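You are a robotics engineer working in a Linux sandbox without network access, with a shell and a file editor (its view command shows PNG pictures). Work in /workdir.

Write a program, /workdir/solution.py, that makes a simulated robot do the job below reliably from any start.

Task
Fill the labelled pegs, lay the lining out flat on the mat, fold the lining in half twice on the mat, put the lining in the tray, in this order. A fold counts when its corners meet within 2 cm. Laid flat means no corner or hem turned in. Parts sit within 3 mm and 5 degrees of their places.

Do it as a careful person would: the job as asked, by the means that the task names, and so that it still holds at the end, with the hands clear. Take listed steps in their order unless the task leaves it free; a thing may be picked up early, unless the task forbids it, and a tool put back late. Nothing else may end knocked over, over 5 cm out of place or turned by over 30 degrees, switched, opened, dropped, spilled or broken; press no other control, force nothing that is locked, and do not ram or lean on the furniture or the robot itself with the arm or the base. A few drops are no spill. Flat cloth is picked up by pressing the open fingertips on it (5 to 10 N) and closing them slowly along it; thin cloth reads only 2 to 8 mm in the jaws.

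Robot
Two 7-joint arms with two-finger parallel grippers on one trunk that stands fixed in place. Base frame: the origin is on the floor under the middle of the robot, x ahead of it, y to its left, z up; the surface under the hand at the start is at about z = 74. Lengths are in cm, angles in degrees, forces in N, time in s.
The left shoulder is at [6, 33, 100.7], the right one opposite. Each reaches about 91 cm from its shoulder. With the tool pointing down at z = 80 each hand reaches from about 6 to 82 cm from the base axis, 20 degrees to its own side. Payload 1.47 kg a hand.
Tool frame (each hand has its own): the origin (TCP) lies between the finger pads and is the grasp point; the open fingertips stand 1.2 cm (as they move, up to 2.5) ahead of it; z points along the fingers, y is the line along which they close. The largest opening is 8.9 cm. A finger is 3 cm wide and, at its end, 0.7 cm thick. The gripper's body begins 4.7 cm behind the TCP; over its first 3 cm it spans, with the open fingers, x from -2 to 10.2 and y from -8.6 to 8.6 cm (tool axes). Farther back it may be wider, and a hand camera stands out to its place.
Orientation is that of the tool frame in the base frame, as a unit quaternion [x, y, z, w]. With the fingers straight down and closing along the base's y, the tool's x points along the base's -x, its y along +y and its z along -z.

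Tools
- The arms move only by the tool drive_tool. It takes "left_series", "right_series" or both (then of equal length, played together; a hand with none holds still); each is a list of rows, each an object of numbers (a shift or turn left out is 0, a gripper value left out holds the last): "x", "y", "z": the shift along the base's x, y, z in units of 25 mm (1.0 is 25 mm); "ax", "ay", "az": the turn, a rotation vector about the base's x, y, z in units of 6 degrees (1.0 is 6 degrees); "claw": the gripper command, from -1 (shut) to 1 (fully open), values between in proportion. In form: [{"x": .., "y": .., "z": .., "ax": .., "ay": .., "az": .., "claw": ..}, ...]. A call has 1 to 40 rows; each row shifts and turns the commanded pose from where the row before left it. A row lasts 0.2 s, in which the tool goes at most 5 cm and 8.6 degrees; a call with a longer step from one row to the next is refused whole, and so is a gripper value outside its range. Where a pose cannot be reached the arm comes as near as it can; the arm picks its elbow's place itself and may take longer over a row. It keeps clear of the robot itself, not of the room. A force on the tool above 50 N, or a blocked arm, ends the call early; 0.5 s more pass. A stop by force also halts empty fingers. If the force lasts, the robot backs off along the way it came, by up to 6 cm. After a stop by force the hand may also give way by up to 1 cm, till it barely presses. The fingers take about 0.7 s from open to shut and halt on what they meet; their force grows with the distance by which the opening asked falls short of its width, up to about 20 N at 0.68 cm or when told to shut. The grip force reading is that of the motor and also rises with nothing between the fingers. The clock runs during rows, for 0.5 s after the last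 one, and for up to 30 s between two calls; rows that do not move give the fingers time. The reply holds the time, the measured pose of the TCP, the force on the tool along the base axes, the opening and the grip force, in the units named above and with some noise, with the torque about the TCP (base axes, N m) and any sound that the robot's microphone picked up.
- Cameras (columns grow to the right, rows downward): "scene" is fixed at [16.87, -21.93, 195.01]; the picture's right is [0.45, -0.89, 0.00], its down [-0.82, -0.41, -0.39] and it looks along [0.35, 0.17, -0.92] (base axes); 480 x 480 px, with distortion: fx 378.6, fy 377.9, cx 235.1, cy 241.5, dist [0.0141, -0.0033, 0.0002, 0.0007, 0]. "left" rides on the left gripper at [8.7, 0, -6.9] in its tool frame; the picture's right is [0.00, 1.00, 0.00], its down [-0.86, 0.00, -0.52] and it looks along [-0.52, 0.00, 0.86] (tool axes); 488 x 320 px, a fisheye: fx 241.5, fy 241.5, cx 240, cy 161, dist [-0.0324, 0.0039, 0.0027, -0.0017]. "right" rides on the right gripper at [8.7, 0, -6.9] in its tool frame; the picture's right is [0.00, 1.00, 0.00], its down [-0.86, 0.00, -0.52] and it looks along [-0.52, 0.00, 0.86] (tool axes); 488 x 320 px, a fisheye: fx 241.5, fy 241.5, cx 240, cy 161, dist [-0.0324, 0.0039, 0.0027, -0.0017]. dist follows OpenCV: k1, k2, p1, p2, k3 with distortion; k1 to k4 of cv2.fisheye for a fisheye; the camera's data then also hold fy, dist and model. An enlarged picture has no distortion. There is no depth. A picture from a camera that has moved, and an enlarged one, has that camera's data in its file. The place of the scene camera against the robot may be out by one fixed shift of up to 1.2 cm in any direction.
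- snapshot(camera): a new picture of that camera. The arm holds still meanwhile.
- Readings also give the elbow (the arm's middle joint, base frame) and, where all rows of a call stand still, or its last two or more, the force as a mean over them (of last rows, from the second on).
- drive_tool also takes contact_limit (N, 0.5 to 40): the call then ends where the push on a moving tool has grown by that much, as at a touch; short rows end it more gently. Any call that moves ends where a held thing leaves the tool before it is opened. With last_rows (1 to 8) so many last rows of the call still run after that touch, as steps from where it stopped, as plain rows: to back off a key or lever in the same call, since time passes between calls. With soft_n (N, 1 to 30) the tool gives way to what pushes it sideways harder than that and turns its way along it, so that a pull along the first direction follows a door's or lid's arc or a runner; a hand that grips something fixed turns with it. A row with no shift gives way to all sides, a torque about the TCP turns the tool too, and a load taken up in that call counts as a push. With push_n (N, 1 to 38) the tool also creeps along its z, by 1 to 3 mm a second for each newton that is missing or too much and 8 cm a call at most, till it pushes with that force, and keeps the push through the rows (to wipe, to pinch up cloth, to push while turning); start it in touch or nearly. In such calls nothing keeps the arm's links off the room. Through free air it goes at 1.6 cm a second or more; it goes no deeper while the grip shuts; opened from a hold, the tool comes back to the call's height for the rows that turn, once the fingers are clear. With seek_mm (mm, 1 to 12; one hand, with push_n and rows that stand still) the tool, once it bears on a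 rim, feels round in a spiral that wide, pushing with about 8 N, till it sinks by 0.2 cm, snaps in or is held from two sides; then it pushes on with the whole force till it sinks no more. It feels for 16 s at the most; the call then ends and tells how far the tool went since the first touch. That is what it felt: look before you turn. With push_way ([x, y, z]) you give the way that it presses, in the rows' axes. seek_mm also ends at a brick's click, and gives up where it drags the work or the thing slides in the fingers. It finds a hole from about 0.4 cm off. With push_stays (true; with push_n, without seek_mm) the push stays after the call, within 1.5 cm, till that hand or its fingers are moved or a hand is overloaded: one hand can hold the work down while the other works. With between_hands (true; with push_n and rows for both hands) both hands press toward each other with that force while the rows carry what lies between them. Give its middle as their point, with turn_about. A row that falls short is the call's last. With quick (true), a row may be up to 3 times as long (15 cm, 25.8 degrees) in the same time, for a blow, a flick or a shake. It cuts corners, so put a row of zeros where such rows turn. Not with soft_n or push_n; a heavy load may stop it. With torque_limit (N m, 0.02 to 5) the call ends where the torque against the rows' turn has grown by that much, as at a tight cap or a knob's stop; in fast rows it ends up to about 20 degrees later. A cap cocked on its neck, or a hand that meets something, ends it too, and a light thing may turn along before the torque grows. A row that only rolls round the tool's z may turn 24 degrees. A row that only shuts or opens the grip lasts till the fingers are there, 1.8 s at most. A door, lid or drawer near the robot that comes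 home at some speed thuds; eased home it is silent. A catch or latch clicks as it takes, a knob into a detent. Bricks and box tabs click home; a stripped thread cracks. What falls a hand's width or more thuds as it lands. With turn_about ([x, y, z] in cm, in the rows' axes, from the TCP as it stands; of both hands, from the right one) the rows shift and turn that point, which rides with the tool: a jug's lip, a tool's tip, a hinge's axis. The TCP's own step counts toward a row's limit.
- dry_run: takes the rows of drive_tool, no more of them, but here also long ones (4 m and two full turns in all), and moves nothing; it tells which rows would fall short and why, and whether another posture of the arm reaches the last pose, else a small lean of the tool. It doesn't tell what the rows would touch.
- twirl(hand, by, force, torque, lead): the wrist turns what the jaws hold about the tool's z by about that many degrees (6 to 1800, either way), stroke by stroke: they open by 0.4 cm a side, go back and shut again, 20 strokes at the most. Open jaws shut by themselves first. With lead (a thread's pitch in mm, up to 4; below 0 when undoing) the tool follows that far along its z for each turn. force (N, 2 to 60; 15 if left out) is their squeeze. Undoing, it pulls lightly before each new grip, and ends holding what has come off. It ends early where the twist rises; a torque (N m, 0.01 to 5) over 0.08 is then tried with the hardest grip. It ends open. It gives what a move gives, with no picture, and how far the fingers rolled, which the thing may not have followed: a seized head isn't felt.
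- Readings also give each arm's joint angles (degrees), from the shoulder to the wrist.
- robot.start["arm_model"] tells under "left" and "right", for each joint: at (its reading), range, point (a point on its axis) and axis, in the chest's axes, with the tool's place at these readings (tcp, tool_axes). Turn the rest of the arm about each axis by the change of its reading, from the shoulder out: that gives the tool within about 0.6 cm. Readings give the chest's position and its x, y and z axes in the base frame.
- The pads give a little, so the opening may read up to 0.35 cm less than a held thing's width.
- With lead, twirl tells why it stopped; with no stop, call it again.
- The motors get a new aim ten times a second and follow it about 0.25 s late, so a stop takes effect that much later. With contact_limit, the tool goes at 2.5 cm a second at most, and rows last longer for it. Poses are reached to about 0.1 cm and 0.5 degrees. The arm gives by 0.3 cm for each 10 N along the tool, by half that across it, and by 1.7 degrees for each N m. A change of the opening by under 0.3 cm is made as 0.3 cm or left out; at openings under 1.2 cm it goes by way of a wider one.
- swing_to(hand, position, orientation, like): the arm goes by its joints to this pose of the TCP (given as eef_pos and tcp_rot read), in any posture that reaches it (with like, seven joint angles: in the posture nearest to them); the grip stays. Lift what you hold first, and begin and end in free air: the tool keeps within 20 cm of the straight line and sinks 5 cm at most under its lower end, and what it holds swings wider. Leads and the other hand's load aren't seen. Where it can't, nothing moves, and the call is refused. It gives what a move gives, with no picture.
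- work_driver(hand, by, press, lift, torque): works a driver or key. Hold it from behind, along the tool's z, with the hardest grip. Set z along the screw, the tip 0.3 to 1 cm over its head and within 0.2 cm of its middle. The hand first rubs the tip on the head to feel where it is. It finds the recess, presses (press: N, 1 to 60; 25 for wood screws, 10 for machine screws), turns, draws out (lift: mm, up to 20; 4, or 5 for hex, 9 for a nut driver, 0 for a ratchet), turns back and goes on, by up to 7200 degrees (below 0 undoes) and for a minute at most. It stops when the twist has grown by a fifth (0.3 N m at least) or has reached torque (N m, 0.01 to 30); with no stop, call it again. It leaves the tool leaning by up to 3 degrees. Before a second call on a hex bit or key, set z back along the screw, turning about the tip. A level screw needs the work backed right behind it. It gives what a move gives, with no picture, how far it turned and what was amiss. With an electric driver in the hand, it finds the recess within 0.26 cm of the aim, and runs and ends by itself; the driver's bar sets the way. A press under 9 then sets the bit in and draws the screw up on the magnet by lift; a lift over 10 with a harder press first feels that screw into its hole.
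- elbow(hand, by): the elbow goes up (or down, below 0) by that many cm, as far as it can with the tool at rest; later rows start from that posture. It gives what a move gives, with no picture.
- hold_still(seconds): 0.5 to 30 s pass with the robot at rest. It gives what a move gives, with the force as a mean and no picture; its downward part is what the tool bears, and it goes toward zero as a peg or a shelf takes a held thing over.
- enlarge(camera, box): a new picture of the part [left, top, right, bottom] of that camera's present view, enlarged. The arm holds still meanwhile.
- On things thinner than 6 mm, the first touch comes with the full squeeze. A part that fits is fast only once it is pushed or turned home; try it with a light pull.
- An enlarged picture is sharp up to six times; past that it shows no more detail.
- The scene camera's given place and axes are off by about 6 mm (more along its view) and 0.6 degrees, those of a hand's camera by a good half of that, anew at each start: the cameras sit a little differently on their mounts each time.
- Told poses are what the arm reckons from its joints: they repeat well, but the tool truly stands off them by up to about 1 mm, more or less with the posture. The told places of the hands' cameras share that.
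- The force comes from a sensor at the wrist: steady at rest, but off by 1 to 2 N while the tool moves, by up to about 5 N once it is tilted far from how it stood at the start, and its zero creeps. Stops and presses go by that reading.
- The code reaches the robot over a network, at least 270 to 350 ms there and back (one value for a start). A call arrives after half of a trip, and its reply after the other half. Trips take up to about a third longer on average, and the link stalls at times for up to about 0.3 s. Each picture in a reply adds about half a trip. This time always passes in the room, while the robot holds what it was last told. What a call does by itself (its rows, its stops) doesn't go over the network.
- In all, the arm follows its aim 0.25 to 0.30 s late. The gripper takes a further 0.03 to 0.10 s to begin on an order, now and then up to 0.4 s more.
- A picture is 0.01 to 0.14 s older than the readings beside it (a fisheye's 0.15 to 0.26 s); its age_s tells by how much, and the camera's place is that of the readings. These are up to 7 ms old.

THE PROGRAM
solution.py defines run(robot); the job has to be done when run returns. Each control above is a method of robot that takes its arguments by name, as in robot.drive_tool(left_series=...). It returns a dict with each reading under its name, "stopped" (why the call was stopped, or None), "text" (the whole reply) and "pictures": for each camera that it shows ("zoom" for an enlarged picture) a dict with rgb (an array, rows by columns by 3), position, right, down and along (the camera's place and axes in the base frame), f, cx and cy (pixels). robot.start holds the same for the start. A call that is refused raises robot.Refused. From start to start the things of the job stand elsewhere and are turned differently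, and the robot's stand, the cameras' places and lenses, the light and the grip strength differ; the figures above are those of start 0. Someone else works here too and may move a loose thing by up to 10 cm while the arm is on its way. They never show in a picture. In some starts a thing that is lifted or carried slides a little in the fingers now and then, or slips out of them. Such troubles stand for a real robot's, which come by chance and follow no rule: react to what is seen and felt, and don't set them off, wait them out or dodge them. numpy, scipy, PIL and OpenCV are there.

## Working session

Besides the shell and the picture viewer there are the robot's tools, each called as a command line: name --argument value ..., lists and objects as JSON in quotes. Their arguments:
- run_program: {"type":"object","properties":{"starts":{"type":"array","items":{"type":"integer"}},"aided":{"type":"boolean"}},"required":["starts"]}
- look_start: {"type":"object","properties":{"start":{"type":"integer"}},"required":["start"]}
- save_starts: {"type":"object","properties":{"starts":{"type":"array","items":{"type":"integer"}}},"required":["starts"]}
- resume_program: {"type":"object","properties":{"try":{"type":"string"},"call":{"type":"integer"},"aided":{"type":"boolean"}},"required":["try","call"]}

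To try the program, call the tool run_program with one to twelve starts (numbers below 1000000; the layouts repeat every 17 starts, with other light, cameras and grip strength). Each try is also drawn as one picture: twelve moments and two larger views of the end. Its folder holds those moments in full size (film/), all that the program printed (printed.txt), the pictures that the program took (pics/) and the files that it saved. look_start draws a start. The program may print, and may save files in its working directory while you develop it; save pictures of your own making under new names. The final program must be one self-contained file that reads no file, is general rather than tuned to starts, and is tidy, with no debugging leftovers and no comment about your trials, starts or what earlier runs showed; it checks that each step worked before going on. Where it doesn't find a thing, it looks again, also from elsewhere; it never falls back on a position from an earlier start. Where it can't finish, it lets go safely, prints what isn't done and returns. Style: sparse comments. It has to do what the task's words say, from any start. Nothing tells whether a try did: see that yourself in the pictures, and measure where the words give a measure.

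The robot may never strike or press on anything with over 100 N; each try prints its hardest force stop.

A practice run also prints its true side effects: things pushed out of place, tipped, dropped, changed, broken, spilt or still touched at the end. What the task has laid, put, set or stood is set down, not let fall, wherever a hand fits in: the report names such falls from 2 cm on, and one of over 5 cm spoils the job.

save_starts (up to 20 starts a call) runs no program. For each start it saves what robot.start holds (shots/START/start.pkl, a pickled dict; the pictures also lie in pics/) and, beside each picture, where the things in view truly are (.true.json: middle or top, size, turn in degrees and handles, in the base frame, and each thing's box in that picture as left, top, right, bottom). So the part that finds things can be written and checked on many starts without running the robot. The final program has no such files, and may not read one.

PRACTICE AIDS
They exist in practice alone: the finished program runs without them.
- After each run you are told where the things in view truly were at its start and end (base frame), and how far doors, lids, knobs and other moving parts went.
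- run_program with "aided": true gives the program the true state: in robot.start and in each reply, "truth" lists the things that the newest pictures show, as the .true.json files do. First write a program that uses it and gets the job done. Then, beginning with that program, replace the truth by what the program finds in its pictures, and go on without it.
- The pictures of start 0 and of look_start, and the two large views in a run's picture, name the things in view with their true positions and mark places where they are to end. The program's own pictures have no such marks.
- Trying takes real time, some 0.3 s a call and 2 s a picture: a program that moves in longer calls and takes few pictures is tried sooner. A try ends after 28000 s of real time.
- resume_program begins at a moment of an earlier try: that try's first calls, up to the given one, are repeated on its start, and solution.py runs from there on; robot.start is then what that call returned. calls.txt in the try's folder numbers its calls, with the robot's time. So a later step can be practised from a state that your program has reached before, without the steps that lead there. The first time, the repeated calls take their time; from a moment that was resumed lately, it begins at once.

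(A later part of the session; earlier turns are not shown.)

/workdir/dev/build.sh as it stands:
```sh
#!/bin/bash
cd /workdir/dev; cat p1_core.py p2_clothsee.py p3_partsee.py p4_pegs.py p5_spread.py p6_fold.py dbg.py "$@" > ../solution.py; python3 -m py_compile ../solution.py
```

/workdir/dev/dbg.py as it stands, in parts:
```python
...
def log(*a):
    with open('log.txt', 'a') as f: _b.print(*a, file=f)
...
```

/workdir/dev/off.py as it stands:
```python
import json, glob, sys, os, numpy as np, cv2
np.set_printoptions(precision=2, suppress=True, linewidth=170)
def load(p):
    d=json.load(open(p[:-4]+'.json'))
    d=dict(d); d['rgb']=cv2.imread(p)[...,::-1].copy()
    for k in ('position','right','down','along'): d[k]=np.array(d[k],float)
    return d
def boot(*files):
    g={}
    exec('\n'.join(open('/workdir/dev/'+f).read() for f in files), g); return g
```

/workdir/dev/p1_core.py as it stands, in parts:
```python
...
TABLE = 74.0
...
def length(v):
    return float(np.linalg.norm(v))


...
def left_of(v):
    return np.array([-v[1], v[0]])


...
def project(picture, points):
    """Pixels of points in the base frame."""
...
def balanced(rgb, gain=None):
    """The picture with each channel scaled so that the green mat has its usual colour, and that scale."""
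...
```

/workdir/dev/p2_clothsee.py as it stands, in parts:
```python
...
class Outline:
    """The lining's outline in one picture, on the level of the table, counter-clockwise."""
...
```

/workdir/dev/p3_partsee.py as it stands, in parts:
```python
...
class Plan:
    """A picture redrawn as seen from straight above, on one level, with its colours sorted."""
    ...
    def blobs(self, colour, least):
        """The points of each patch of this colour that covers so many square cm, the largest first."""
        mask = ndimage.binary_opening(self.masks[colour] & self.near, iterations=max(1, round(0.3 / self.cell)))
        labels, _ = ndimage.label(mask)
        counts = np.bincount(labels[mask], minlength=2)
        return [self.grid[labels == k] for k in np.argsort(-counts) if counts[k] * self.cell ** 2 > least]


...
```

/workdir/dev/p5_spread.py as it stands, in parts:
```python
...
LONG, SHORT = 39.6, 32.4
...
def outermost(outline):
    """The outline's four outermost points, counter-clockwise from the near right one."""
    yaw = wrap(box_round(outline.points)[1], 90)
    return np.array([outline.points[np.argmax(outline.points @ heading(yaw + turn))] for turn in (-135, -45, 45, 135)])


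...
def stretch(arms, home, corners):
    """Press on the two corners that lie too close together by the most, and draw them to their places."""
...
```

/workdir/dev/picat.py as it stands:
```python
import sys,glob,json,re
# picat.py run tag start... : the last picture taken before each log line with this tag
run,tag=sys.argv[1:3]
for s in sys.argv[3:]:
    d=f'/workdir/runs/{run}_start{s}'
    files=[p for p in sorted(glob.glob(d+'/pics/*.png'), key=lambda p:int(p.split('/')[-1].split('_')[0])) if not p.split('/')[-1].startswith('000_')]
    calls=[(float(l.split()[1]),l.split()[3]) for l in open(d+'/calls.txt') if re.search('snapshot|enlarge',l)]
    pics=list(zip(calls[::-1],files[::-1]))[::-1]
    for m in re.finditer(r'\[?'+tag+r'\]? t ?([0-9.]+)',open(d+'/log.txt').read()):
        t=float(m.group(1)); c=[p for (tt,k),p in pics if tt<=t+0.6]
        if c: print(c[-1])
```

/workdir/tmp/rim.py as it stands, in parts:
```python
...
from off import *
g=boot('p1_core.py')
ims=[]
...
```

View /workdir/tmp/m.png

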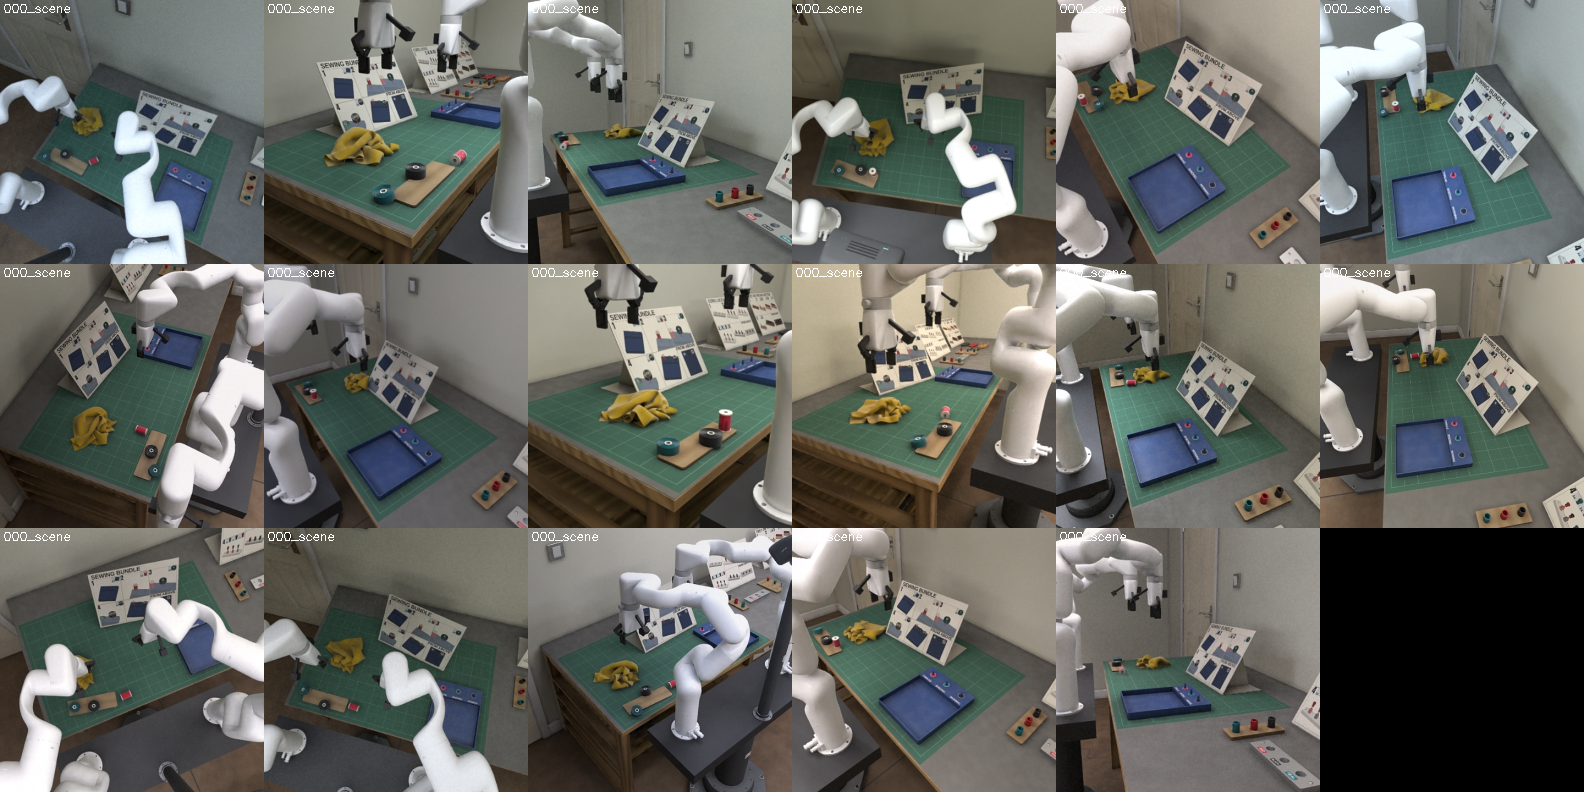

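```bash
cd /workdir
cat > dev/t4.py <<'E'
import sys,re,subprocess; sys.path.insert(0,'/workdir/dev')
from off import *
g=boot('p1_core.py','p2_clothsee.py','p3_partsee.py','p4_pegs.py','p5_spread.py'); globals().update(g)
def tips(o):
    res=[]
    for c in outermost(o):
        i=int(np.argmin(np.linalg.norm(o.points-c,axis=1)))
        L=[]
        for part in (o.stretch(i,3,9),o.stretch(i,-9,-3)):
            m=part.mean(0); w=np.linalg.svd(part-m,full_matrices=False)[2][0]; w=w if w@(m-c)>0 else -w
            L.append((m,w,np.abs((part-m)@left_of(w)).max()))
        (a,u,ea),(b,v,eb)=L
        X=a+u*np.linalg.lstsq(np.c_[u,-v],b-a,rcond=None)[0][0]
        res.append((X,np.linalg.norm(o.points-X,axis=1).min()*np.sign((c-X)@(u+v)),np.degrees(np.arccos(u@v)),max(ea,eb)))
    return res
out=[]
for run,ss in (('049','0 1 3 4 5 7 8 9 11 12'),):
  for s in ss.split():
    d=f'/workdir/runs/{run}_start{s}'
    files=[p for p in sorted(glob.glob(d+'/pics/*.png')) if '000_' not in p]
    calls=[float(l.split()[1]) for l in open(d+'/calls.txt') if re.search('snapshot|enlarge',l)]
    pics=list(zip(calls[::-1],files[::-1]))[::-1]
    for m in re.finditer(r'\[LOOK\] t([0-9.]+) r\d+ +(\S+) (\S+)',open(d+'/log.txt').read()):
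        t=float(m.group(1)); k=np.array(eval(m.group(2)))
        if float(m.group(3))<0.86: continue
        p=[p for tt,p in pics if tt<=t+0.6 and 'zoom' not in p][-1]
        pic=load(p); pic['image']=balanced(pic['rgb'])[0]
        o=Outline(pic); T=tips(o)
        row=[]
        for X,b,ang,e in T:
            j=np.argmin(np.linalg.norm(k[:,:2]-X,axis=1))
            row.append(f"b{b:4.1f} a{ang:3.0f} e{e:.1f} d{length(k[j,:2]-X):.1f} z{k[j,2]-74:4.1f}")
            q=project(pic,np.r_[X,74.2]).astype(int)
            out.append((cv2.resize(cv2.getRectSubPix(pic['rgb'][...,::-1].copy(),(44,44),tuple(map(float,q))),None,fx=3,fy=3,interpolation=cv2.INTER_CUBIC),f"{b:.1f} {ang:.0f} {e:.1f}"))
        print(s,t,m.group(3),round(o.area/LONG/SHORT,2),' | '.join(row))
ims=[]
for im,tx in out:
    cv2.putText(im,tx,(2,12),0,0.42,(255,255,255),1); ims.append(im)
while len(ims)%12: ims.append(ims[0]*0)
cv2.imwrite('/workdir/tmp/m.png',np.vstack([np.hstack(ims[i:i+12]) for i in range(0,len(ims),12)]))
E
python3 dev/t4.py
```

```text
0 354.9 0.88 0.9 b 0.7 a 86 e0.4 d2.2 z 0.1 | b 1.0 a103 e0.2 d5.4 z 0.1 | b 0.3 a 92 e0.2 d0.5 z 0.1 | b 0.3 a 89 e0.6 d0.7 z 0.1
0 455.5 0.9 0.88 b-0.1 a110 e0.1 d3.4 z-7.7 | b 0.1 a 90 e0.1 d0.4 z 0.9 | b 0.4 a 86 e0.1 d0.1 z 0.3 | b 0.2 a 81 e0.6 d0.2 z 0.1
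0 486.8 0.98 0.98 b 0.3 a 93 e0.1 d0.6 z 0.1 | b 0.5 a 89 e0.1 d0.3 z 0.1 | b-0.1 a111 e0.3 d1.3 z 0.1 | b 0.2 a 90 e0.2 d0.6 z 0.1
0 499.4 0.98 1.0 b 0.1 a 95 e0.1 d0.5 z 0.1 | b 0.6 a 87 e0.1 d0.6 z 0.2 | b-0.2 a107 e0.2 d2.2 z 0.1 | b 0.3 a 91 e0.1 d0.4 z 0.1
0 530.1 0.88 0.88 b 0.4 a 92 e0.1 d0.7 z 0.1 | b-0.2 a 95 e0.2 d1.6 z 0.7 | b 1.6 a 88 e0.1 d2.3 z 0.1 | b-0.5 a103 e0.2 d0.6 z 0.1
1 434.3 0.91 0.93 b 1.4 a 90 e0.2 d2.9 z 2.4 | b-0.1 a 98 e0.4 d2.1 z 0.1 | b 0.5 a 92 e0.1 d1.1 z 0.1 | b 0.1 a 92 e0.1 d0.9 z 0.6
3 374.4 0.95 0.98 b 0.6 a 92 e0.1 d1.6 z 1.8 | b 0.1 a 93 e0.1 d0.5 z 0.6 | b 0.8 a 88 e0.2 d1.1 z 0.1 | b-0.0 a 98 e0.2 d1.2 z 0.1
3 387.6 0.98 1.02 b 0.8 a 91 e0.1 d1.6 z 1.6 | b 0.3 a 91 e0.1 d0.6 z 0.6 | b 0.8 a 89 e0.3 d1.4 z 0.1 | b-0.1 a 89 e0.3 d0.5 z 0.7
4 369.7 0.97 0.97 b 0.9 a 86 e0.3 d1.5 z 0.1 | b-0.0 a 94 e0.1 d1.2 z 0.9 | b 0.4 a 87 e0.1 d0.9 z 0.1 | b 0.4 a 93 e0.1 d1.4 z 0.1
4 383.1 0.99 0.99 b 0.6 a 86 e0.2 d1.4 z 0.1 | b-0.1 a 94 e0.1 d1.0 z 0.9 | b 0.6 a 85 e0.1 d0.7 z 0.1 | b 0.2 a 90 e0.1 d1.0 z 0.1
5 408.6 0.88 0.86 b 0.1 a107 e0.1 d3.3 z-8.2 | b 0.5 a 90 e0.1 d0.7 z 1.5 | b 0.5 a 87 e0.1 d0.6 z 0.2 | b 0.9 a 83 e0.2 d0.9 z 0.1
5 441.2 0.95 0.94 b 1.0 a 90 e0.1 d0.9 z 1.3 | b-0.1 a 99 e0.1 d0.5 z 1.0 | b 0.5 a113 e0.5 d3.2 z 0.1 | b 0.3 a 89 e0.1 d0.4 z 0.1
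7 426.5 0.94 0.98 b 0.2 a 95 e0.1 d0.9 z 0.1 | b 0.2 a 92 e0.1 d1.0 z 0.8 | b-0.4 a115 e0.6 d1.0 z 0.1 | b 0.5 a 88 e0.1 d0.7 z 0.5
7 440.7 0.94 0.98 b 0.2 a 94 e0.1 d1.0 z 0.1 | b 0.6 a 89 e0.1 d1.6 z 0.7 | b-0.3 a115 e0.7 d1.1 z 0.1 | b 0.4 a 89 e0.1 d1.1 z 0.5
7 473.0 0.88 0.92 b 1.8 a 97 e0.2 d4.1 z 0.1 | b 0.4 a 90 e0.1 d1.5 z 0.8 | b 1.5 a 81 e0.4 d2.1 z 0.8 | b 0.5 a 81 e0.2 d4.4 z 0.1
8 290.0 0.88 0.88 b 0.5 a 81 e0.2 d0.2 z 0.0 | b 1.4 a 84 e0.2 d1.5 z 0.1 | b 1.5 a 90 e0.1 d2.5 z 0.1 | b 0.6 a 91 e0.2 d0.4 z 0.1
9 356.6 0.92 0.92 b 0.8 a109 e0.5 d2.7 z 0.1 | b 1.7 a110 e0.2 d2.1 z 0.1 | b 0.1 a 94 e0.1 d0.5 z 0.1 | b-0.0 a106 e0.6 d1.1 z 0.1
9 492.9 0.97 0.97 b 0.5 a 90 e0.1 d0.8 z 0.6 | b 0.7 a 89 e0.1 d0.9 z 0.1 | b-0.1 a101 e0.4 d2.9 z 0.1 | b 0.6 a 89 e0.1 d0.3 z 0.3
9 508.7 0.97 1.0 b 0.4 a 90 e0.1 d1.2 z 0.6 | b 0.6 a 89 e0.1 d0.6 z 0.1 | b 0.1 a105 e0.3 d3.3 z 0.1 | b 0.7 a 89 e0.2 d1.4 z 0.3
9 545.7 0.97 0.97 b 0.8 a 90 e0.3 d1.1 z 0.2 | b 0.8 a 91 e0.2 d1.2 z 0.1 | b 1.7 a 89 e0.2 d2.3 z 0.1 | b 0.6 a 89 e0.3 d0.4 z 0.3
11 597.4 0.96 0.99 b 0.2 a 93 e0.1 d0.4 z 0.1 | b 1.5 a105 e0.2 d2.1 z 0.1 | b 0.6 a 84 e0.2 d0.7 z 0.1 | b 0.6 a 88 e0.2 d0.6 z 0.1
11 630.8 0.94 0.96 b 0.7 a 86 e0.2 d1.1 z 0.1 | b 0.9 a 92 e0.2 d1.4 z 1.1 | b 0.4 a 89 e0.1 d0.1 z 0.1 | b 1.2 a 92 e0.5 d3.3 z 0.1
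12 343.9 0.92 0.93 b 0.1 a 95 e0.1 d0.4 z 0.4 | b 0.5 a 85 e0.2 d0.3 z 0.7 | b 0.7 a 92 e0.2 d2.5 z 0.7 | b 0.5 a 91 e0.2 d0.9 z 0.4
12 358.1 0.94 0.95 b 0.2 a 94 e0.1 d0.4 z 0.4 | b 0.4 a 86 e0.1 d0.0 z 0.5 | b 0.5 a 92 e0.1 d2.4 z 0.5 | b 0.4 a 91 e0.2 d0.9 z 0.4
12 391.0 0.87 0.89 b 0.4 a 94 e0.2 d0.6 z 0.3 | b-0.0 a 94 e0.2 d0.1 z 0.8 | b 2.0 a 93 e0.5 d3.5 z 1.0 | b 0.7 a 75 e0.5 d1.3 z 1.1
12 424.3 0.86 0.88 b 0.3 a 89 e0.1 d3.4 z 0.1 | b 1.6 a 70 e0.5 d1.4 z 0.4 | b-0.2 a 99 e0.1 d2.0 z 1.2 | b 0.1 a 83 e0.5 d0.5 z 0.5
```

View /workdir/tmp/m.png

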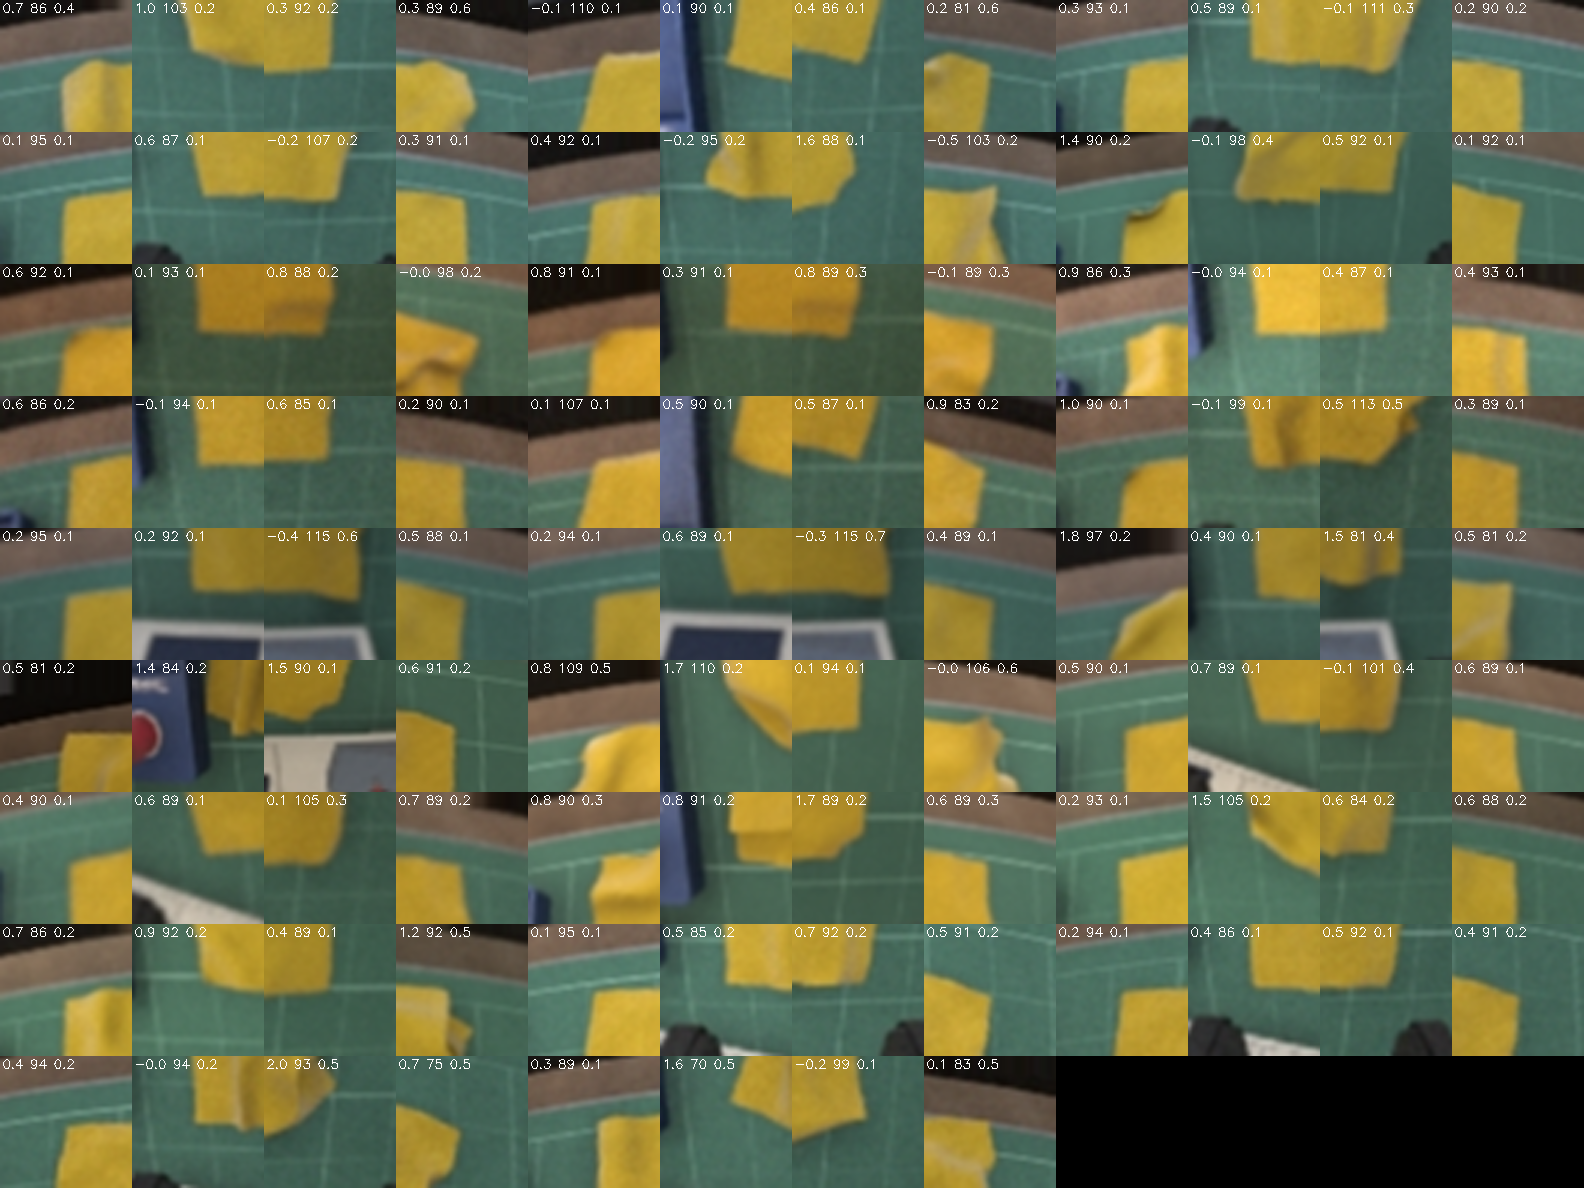

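```bash
cd /workdir; sed -i "s/ and 'zoom' not in p\]\[-1\]/][-1]/; s/tt<=t+0.6/tt<=t+0.06/; s/(44,44)/(88,88)/; s/fx=3,fy=3/fx=1.5,fy=1.5/; s/o.stretch(i,3,9),o.stretch(i,-9,-3)/o.stretch(i,2.6,7),o.stretch(i,-7,-2.6)/" dev/t4.py; python3 dev/t4.py | cut -c1-160
```

```text
0 354.9 0.88 0.65 b 0.7 a 81 e0.5 d9.9 z 0.1 | b 0.5 a136 e0.4 d11.2 z 0.1 | b-0.1 a 96 e0.3 d8.5 z 0.1 | b 0.2 a 97 e0.1 d13.6 z 0.1
0 455.5 0.9 0.89 b 0.1 a109 e0.2 d3.3 z-7.7 | b 0.2 a 90 e0.1 d0.4 z 0.9 | b 0.3 a 85 e0.1 d0.1 z 0.3 | b 1.3 a 67 e0.5 d1.5 z 0.1
0 486.8 0.98 0.88 b-0.0 a109 e0.1 d3.8 z 0.1 | b 0.2 a 89 e0.1 d12.7 z 0.1 | b 0.4 a 85 e0.1 d1.1 z 0.1 | b 1.5 a 62 e0.4 d4.0 z 0.1
0 499.4 0.98 0.98 b 0.2 a 93 e0.1 d1.0 z 0.1 | b 0.5 a 89 e0.1 d0.8 z 0.2 | b 0.1 a108 e0.1 d1.1 z 0.1 | b 0.3 a 87 e0.1 d0.5 z 0.1
0 530.1 0.88 0.99 b 0.2 a 94 e0.1 d2.8 z 0.1 | b 0.4 a 88 e0.1 d4.3 z 0.7 | b-0.1 a105 e0.1 d6.3 z 0.1 | b 0.4 a 87 e0.1 d5.4 z 0.1
1 434.3 0.91 0.77 b-0.1 a115 e0.1 d4.1 z 2.4 | b 0.6 a 90 e0.1 d13.9 z 2.4 | b 0.1 a 88 e0.1 d7.9 z 0.1 | b-0.2 a 92 e0.3 d3.0 z 0.6
3 374.4 0.95 0.84 b 0.6 a121 e0.7 d2.8 z 1.8 | b 0.9 a107 e0.2 d9.1 z 0.6 | b 0.1 a 89 e0.0 d5.4 z 0.1 | b 0.2 a 88 e0.1 d5.3 z 0.1
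3 387.6 0.98 0.98 b 0.6 a 91 e0.1 d1.6 z 1.6 | b 0.3 a 89 e0.1 d2.1 z 0.6 | b 0.6 a 90 e0.1 d1.5 z 0.1 | b-0.1 a 97 e0.3 d1.9 z 0.7
4 369.7 0.97 0.6 b-0.5 a 83 e0.5 d1.5 z 0.9 | b 0.2 a137 e0.6 d4.8 z 0.9 | b 0.6 a 76 e0.1 d12.4 z 0.1 | b 0.4 a 88 e0.1 d11.5 z 0.1
4 383.1 0.99 0.96 b 0.8 a 90 e0.2 d0.7 z 0.1 | b-0.2 a 96 e0.1 d1.0 z 0.9 | b 0.2 a 89 e0.2 d0.8 z 0.1 | b 0.4 a 92 e0.1 d2.0 z 0.1
5 408.6 0.88 0.67 b-0.3 a 67 e0.3 d12.6 z 1.5 | b-0.3 a 67 e0.3 d12.6 z 1.5 | b 0.7 a 79 e0.1 d15.5 z 0.2 | b 0.3 a 93 e0.1 d12.5 z 0.1
5 441.2 0.95 0.85 b 0.1 a106 e0.1 d3.8 z 1.3 | b 0.6 a 89 e0.1 d13.5 z 1.0 | b 0.3 a 88 e0.1 d2.2 z 0.1 | b 0.7 a 83 e0.1 d4.6 z 0.1
7 426.5 0.94 0.79 b-0.1 a110 e0.5 d1.9 z 0.1 | b 0.2 a 92 e0.1 d17.0 z 0.8 | b 0.3 a 89 e0.2 d3.5 z 0.1 | b 1.9 a 68 e0.3 d4.3 z 0.5
7 440.7 0.94 0.98 b 0.1 a 95 e0.1 d1.5 z 0.1 | b 0.3 a 88 e0.1 d1.9 z 0.7 | b-0.3 a 95 e0.4 d0.6 z 0.1 | b 0.2 a 91 e0.1 d0.9 z 0.5
7 473.0 0.88 0.97 b 0.2 a 94 e0.1 d3.6 z 0.1 | b 0.5 a 89 e0.1 d5.1 z 0.8 | b-0.2 a 98 e0.4 d2.4 z 0.8 | b 0.2 a 91 e0.1 d6.7 z 0.1
8 290.0 0.88 0.51 b 0.4 a 76 e0.2 d6.2 z 0.1 | b 0.2 a162 e0.2 d6.6 z 0.1 | b-0.3 a 72 e0.6 d16.1 z 0.1 | b 0.2 a 93 e0.1 d12.0 z 0.1
9 356.6 0.92 0.71 b 0.2 a 90 e0.0 d16.0 z 0.1 | b 0.7 a 89 e0.7 d6.0 z 0.1 | b 0.1 a128 e0.1 d2.5 z 0.1 | b 0.2 a 90 e0.1 d16.0 z 0.1
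9 492.9 0.97 0.06 b 2.8 a 22 e0.0 d7.4 z 0.6 | b 0.7 a 91 e0.7 d13.1 z 0.6 | b 0.4 a 67 e0.7 d14.4 z 0.6 | b 2.4 a 23 e0.1 d7.0 z 0.6
9 508.7 0.97 0.98 b 0.4 a 90 e0.1 d0.8 z 0.6 | b 0.5 a 90 e0.1 d0.9 z 0.1 | b 0.7 a 94 e0.2 d3.6 z 0.1 | b 0.5 a 92 e0.2 d0.4 z 0.3
9 545.7 0.97 0.01 b-0.6 a  5 e0.0 d9.1 z 0.1 | b 3.6 a  4 e0.0 d6.4 z 0.1 | b 3.6 a  4 e0.0 d6.4 z 0.1 | b-2.6 a  4 e0.1 d7.2 z 0.1
11 597.4 0.96 0.83 b 1.1 a 94 e0.6 d3.5 z 0.1 | b 0.8 a 83 e0.1 d16.1 z 0.1 | b 0.3 a 86 e0.1 d8.6 z 0.1 | b 0.6 a 84 e0.1 d2.7 z 0.1
11 630.8 0.94 0.98 b 0.1 a 93 e0.1 d2.1 z 0.1 | b 0.8 a116 e0.2 d0.6 z 1.1 | b 0.8 a 81 e0.3 d2.8 z 0.1 | b 0.3 a 91 e0.1 d4.2 z 0.1
12 343.9 0.92 0.55 b 0.2 a 78 e0.1 d3.8 z 0.4 | b 0.2 a 90 e0.1 d13.6 z 0.7 | b 0.4 a 88 e0.1 d4.4 z 0.4 | b-0.1 a109 e0.2 d9.3 z 0.4
12 358.1 0.94 0.93 b 0.1 a 93 e0.1 d1.6 z 0.4 | b 0.2 a 90 e0.2 d1.1 z 0.5 | b 0.7 a 94 e0.2 d1.5 z 0.5 | b 0.4 a 92 e0.2 d1.1 z 0.4
12 391.0 0.87 0.95 b 0.2 a 92 e0.1 d0.7 z 0.3 | b 0.5 a 84 e0.0 d1.6 z 0.8 | b 0.2 a 95 e0.1 d7.1 z 1.0 | b 0.4 a 92 e0.2 d1.2 z 1.1
12 424.3 0.86 0.89 b 0.3 a 93 e0.1 d1.9 z 0.1 | b-0.0 a 93 e0.3 d3.4 z 0.4 | b 2.2 a 79 e0.7 d6.0 z 1.2 | b 1.6 a 61 e0.4 d10.1 z 0.5
```

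View /workdir/tmp/m.png

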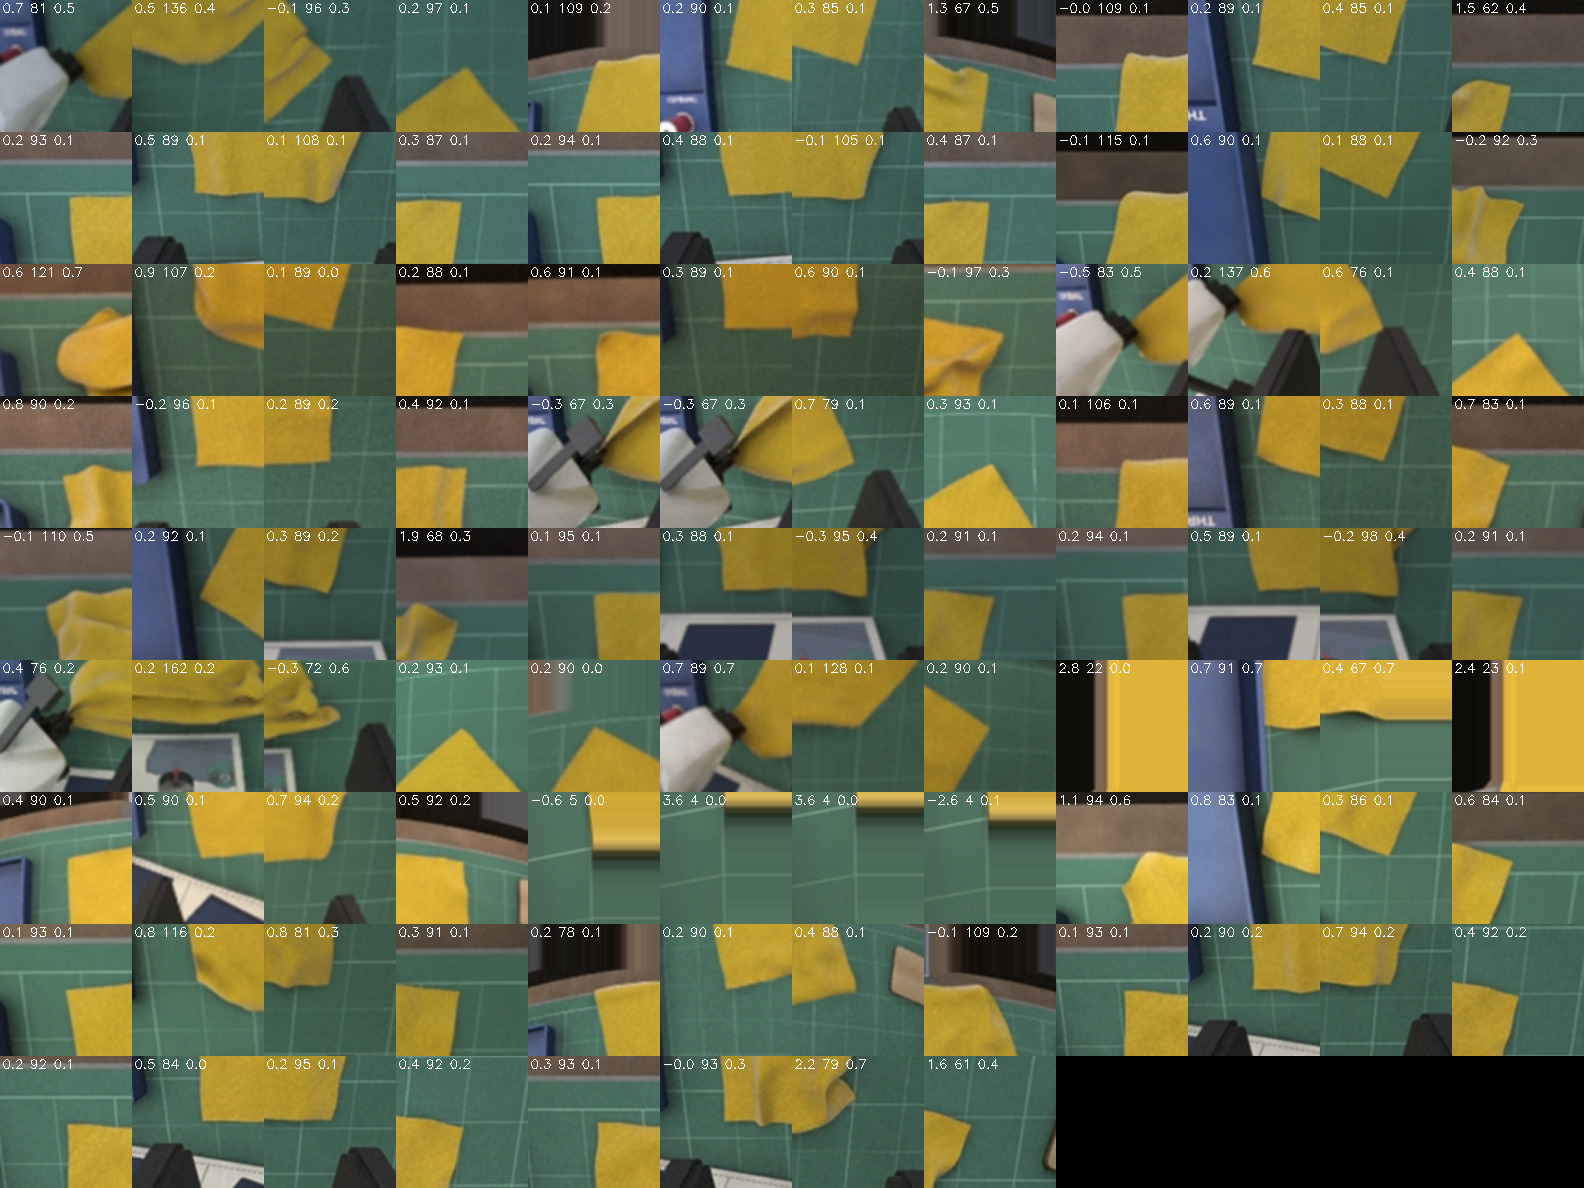

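```bash
cd /workdir; python3 - <<'E'
import json,glob,numpy as np
for s in range(17):
    th={}
    for p in glob.glob(f'shots/{s}/pics/*.true.json'):
        for t in json.load(open(p))['things']: th.setdefault(t['name'],t)
    L=th['leaflet']; y0=th['mat']['top'][1]
    c=np.array(L['centre'][:2]); a=np.radians(L['yaw']); u=np.array([np.cos(a),np.sin(a)]); v=np.array([-u[1],u[0]]); v=v if v[0]>0 else -v
    e=[c-v*L['size'][1]/2+k*u*L['size'][0]/2 for k in (-1,1)]
    b=th['trimmings board']
    print(s,y0,'front edge of leaflet (x, y-home)',[(round(p[0],1),round(p[1]-y0-2.5,1)) for p in e],'board',b['centre'][0],round(b['centre'][1]-y0,1),b['yaw'],[n for n in th if n not in('leaflet','mat','tray','lining','trimmings board') and 'roll' not in n and 'spool' not in n])
E
```

```text
0 -8.0 front edge of leaflet (x, y-home) [(np.float64(63.1), np.float64(5.7)), (np.float64(66.7), np.float64(-36.2))] board 30.0 33.5 -90.0 []
1 -8.0 front edge of leaflet (x, y-home) [(np.float64(66.4), np.float64(20.8)), (np.float64(61.3), np.float64(-20.9))] board 30.0 33.5 -90.0 []
2 -8.0 front edge of leaflet (x, y-home) [(np.float64(60.1), np.float64(6.0)), (np.float64(63.0), np.float64(-35.9))] board 30.1 34.4 -91.0 []
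3 -8.0 front edge of leaflet (x, y-home) [(np.float64(61.8), np.float64(9.2)), (np.float64(74.8), np.float64(-30.8))] board 30.6 33.6 -102.0 []
4 2.0 front edge of leaflet (x, y-home) [(np.float64(62.1), np.float64(8.5)), (np.float64(70.8), np.float64(-32.5))] board 30.0 33.5 -90.0 []
5 -8.0 front edge of leaflet (x, y-home) [(np.float64(58.3), np.float64(5.6)), (np.float64(69.9), np.float64(-34.7))] board 30.0 33.5 -90.0 []Traceback (most recent call last):
  File "<stdin>", line 9, in <module>
KeyError: 'trimmings board'
```

```bash
cd /workdir; python3 - <<'E'
import json,glob,numpy as np
for s in range(6,17):
    th={}
    for p in glob.glob(f'shots/{s}/pics/*.true.json'):
        for t in json.load(open(p))['things']: th.setdefault(t['name'],t)
    L=th['leaflet']; y0=th['mat']['top'][1]
    c=np.array(L['centre'][:2]); a=np.radians(L['yaw']); u=np.array([np.cos(a),np.sin(a)]); v=np.array([-u[1],u[0]]); v=v if v[0]>0 else -v
    e=[c-v*L['size'][1]/2+k*u*L['size'][0]/2 for k in (-1,1)]
    print(s,y0,np.round([(p[0],p[1]-y0-2.5) for p in e],1).tolist())
E
```

```text
6 2.0 [[69.3, 13.5], [62.7, -28.0]]
7 -8.0 [[59.6, 17.3], [59.6, -24.7]]
8 -8.0 [[60.5, 19.4], [61.2, -22.6]]
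9 2.0 [[71.5, 9.1], [58.5, -30.9]]
10 -8.0 [[59.9, 4.8], [62.8, -37.1]]
11 -8.0 [[59.8, 4.8], [69.9, -35.9]]
12 -8.0 [[68.2, 9.1], [60.2, -32.2]]Traceback (most recent call last):
  File "<stdin>", line 6, in <module>
KeyError: 'leaflet'
```

```bash
cd /workdir; grep -h -E "^(piece|ready|flat|SLIDE|FOLD|TURNED)" runs/05[3-7]_start4/log.txt | cut -c1-170; python3 - <<'E'
import sys; sys.path.insert(0,'/workdir/dev')
from off import *
g=boot('p1_core.py','p2_clothsee.py','p3_partsee.py','p4_pegs.py','p5_spread.py'); globals().update(g)
for p in open('/workdir/tmp/z.txt').read().split()[::2]:
    pic=load(p); pic['image']=balanced(pic['rgb'])[0]
    plan = Plan(pic, np.array([32.,42]), 22, TABLE + 0.8, 0.2); plan.near &= plan.grid[..., 0] > 23
    print(p[-24:],[(np.round(b[0],1).tolist(),*np.round(b[1:],1).tolist()) for b in map(box_round,plan.blobs('wood',110))])
E
```

```text
piece [[ 30.7 -16.6] [ 46.8 -17. ] [ 46.6  23.7] [ 30.2  23.8]] [16.1 40.7 16.4 40.4] edge 56.6
SLIDE t 446.0 gaps [39.6, 39.6, 0.2, 0.5, 39.5, 39.7] open 0.5 top 75.2 [[30.6,23.7,74.2],[30.6,-15.9,74.3],[31.0,-15.8,74.1],[30.8,23.8,74.1]]
piece [[39.6 19. ] [51.7 18.1] [52.6 57.9] [36.8 56.7]] [12.2 39.8 15.8 37.9] edge 56.0
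SLIDE t 469.9 gaps [38.5, 38.2, 0.4, 0.5, 38.4, 38.4] open 0.5 top 75.0 [[37.1,58.1,71.6],[35.3,19.7,74.3],[35.7,19.8,74.1],[37.2,57.9,71.3]]
piece [[38.9 20.6] [51.7 19.8] [53.2 56.6] [36.8 56.6]] [12.8 36.8 16.4 36.1] edge 56.1
SLIDE t 490.9 gaps [36.2, 35.7, 0.5, 0.5, 36.0, 35.8] open 0.48 top 75.0 [[37.4,57.2,69.5],[35.3,21.4,74.3],[35.7,21.5,74.1],[37.5,56.8,69.2]]
piece [[36.1 18.7] [52.5 18.6] [52.3 57.7] [36.6 57.6]] [16.4 39.2 15.6 38.9] end [44.4 58.2]
SLIDE t 488.4 gaps [39.5, 39.4, 0.4, 0.5, 39.4, 39.5] open 0.52 top 74.9 [[36.8,58.2,73.4],[36.3,18.7,74.3],[36.7,18.8,74.1],[37.0,58.2,73.1]]
FOLD2 t 517.2 gaps [0.7, 0.7, 0.3, 0.5, 0.5, 0.8] open 0.26 top 75.8 [[36.8,18.4,74.3],[36.2,18.7,74.3],[36.7,18.8,74.1],[36.8,18.3,74.6]]
piece [[36.5 39.1] [53.2 38.9] [53.5 58.4] [36.5 58.8]] [16.6 19.6 16.9 19.7] end [45.  58.8]
SLIDE t 554.7 gaps [0.6, 0.6, 0.3, 0.4, 0.4, 0.7] open 0.26 top 75.6 [[37.3,38.9,74.3],[36.8,39.2,74.3],[37.2,39.2,74.1],[37.3,38.8,74.6]]
TURNED t 548.3 gaps [0.6, 0.7, 0.3, 0.4, 0.5, 0.8] open 0.26 top 75.8 [[54.5,32.1,74.3],[55.0,31.7,74.3],[54.6,31.7,74.1],[54.4,32.2,74.6]]
piece [[36.  37.4] [52.8 36.1] [53.7 56.7] [37.5 57.3]] [16.8 20.5 16.2 20. ] end [45.6 56.5]
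SLIDE t 584.7 gaps [0.6, 0.7, 0.3, 0.5, 0.5, 0.8] open 0.26 top 75.9 [[53.8,55.8,74.3],[54.3,55.5,74.3],[53.9,55.4,74.1],[53.7,55.9,74.6]]
piece [[36.1 37.9] [52.9 36.9] [53.6 57.3] [37.5 58. ]] [16.8 20.4 16.1 20.2] end [45.5 57.1]
SLIDE t 604.5 gaps [0.6, 0.7, 0.3, 0.4, 0.5, 0.8] open 0.26 top 75.9 [[53.6,56.6,74.3],[54.1,56.2,74.3],[53.7,56.2,74.1],[53.6,56.7,74.6]]
piece [[36.1 38. ] [53.  37.1] [53.8 57.2] [37.4 58. ]] [16.9 20.1 16.5 20.1] end [45.6 57.3]
SLIDE t 624.3 gaps [0.6, 0.7, 0.3, 0.5, 0.5, 0.8] open 0.26 top 75.9 [[53.6,56.6,74.3],[54.1,56.3,74.3],[53.7,56.2,74.1],[53.5,56.7,74.6]]
TURNED t 549.7 gaps [0.6, 0.7, 0.3, 0.5, 0.5, 0.8] open 0.26 top 75.8 [[53.3,34.6,74.3],[53.8,34.3,74.3],[53.4,34.2,74.1],[53.2,34.7,74.6]]
piece [[36.6 38.7] [53.5 38.5] [53.2 58.6] [37.4 58.6]] [16.9 20.  15.8 19.9] end [45.3 58.4]
SLIDE t 587.3 gaps [0.5, 1.2, 0.5, 0.8, 0.7, 0.8] open 0.26 top 75.8 [[53.2,57.9,73.7],[53.7,57.7,73.8],[53.3,57.4,73.2],[53.2,58.1,74.2]]
TURNED t 553.3 gaps [0.7, 0.6, 0.3, 0.5, 0.5, 0.7] open 0.27 top 75.8 [[45.2,9.2,74.3],[45.8,8.9,74.3],[45.3,8.8,74.1],[45.2,9.2,74.6]]
ready [[ 28.6  -9.8] [ 45.3 -10.3] [ 45.4   9.1] [ 29.4   9.7]] [16.7 19.5 15.9 19.6]
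start0/pics/194_left.png [([30.6, 39.3], 90.0, 29.0, 14.8)]
start1/pics/157_left.png [([31.5, 43.7], 90.0, 39.8, 16.6)]
start1/pics/271_left.png [([31.2, 39.1], 90.0, 30.6, 16.0)]
start3/pics/188_left.png [([27.6, 37.8], 77.4, 26.1, 14.7)]
start5/pics/175_left.png [([29.3, 37.9], 90.0, 24.6, 7.8)]
start7/pics/156_left.png [([28.0, 36.9], 93.1, 27.1, 8.7)]
start7/pics/273_left.png [([27.9, 37.4], 91.8, 28.0, 9.0)]
start8/pics/196_left.png [([31.6, 44.1], 90.0, 39.8, 16.8)]
start8/pics/243_left.png [([29.1, 37.9], 90.0, 27.4, 11.8)]
start8/pics/336_left.png [([31.5, 39.5], 90.0, 30.6, 16.6)]
start9/pics/231_left.png [([33.1, 49.2], 90.0, 29.6, 19.8)]
tart11/pics/228_left.png [([30.3, 35.8], 92.7, 23.9, 7.6)]
tart12/pics/159_left.png [([28.3, 38.6], 78.8, 26.3, 15.1)]
```

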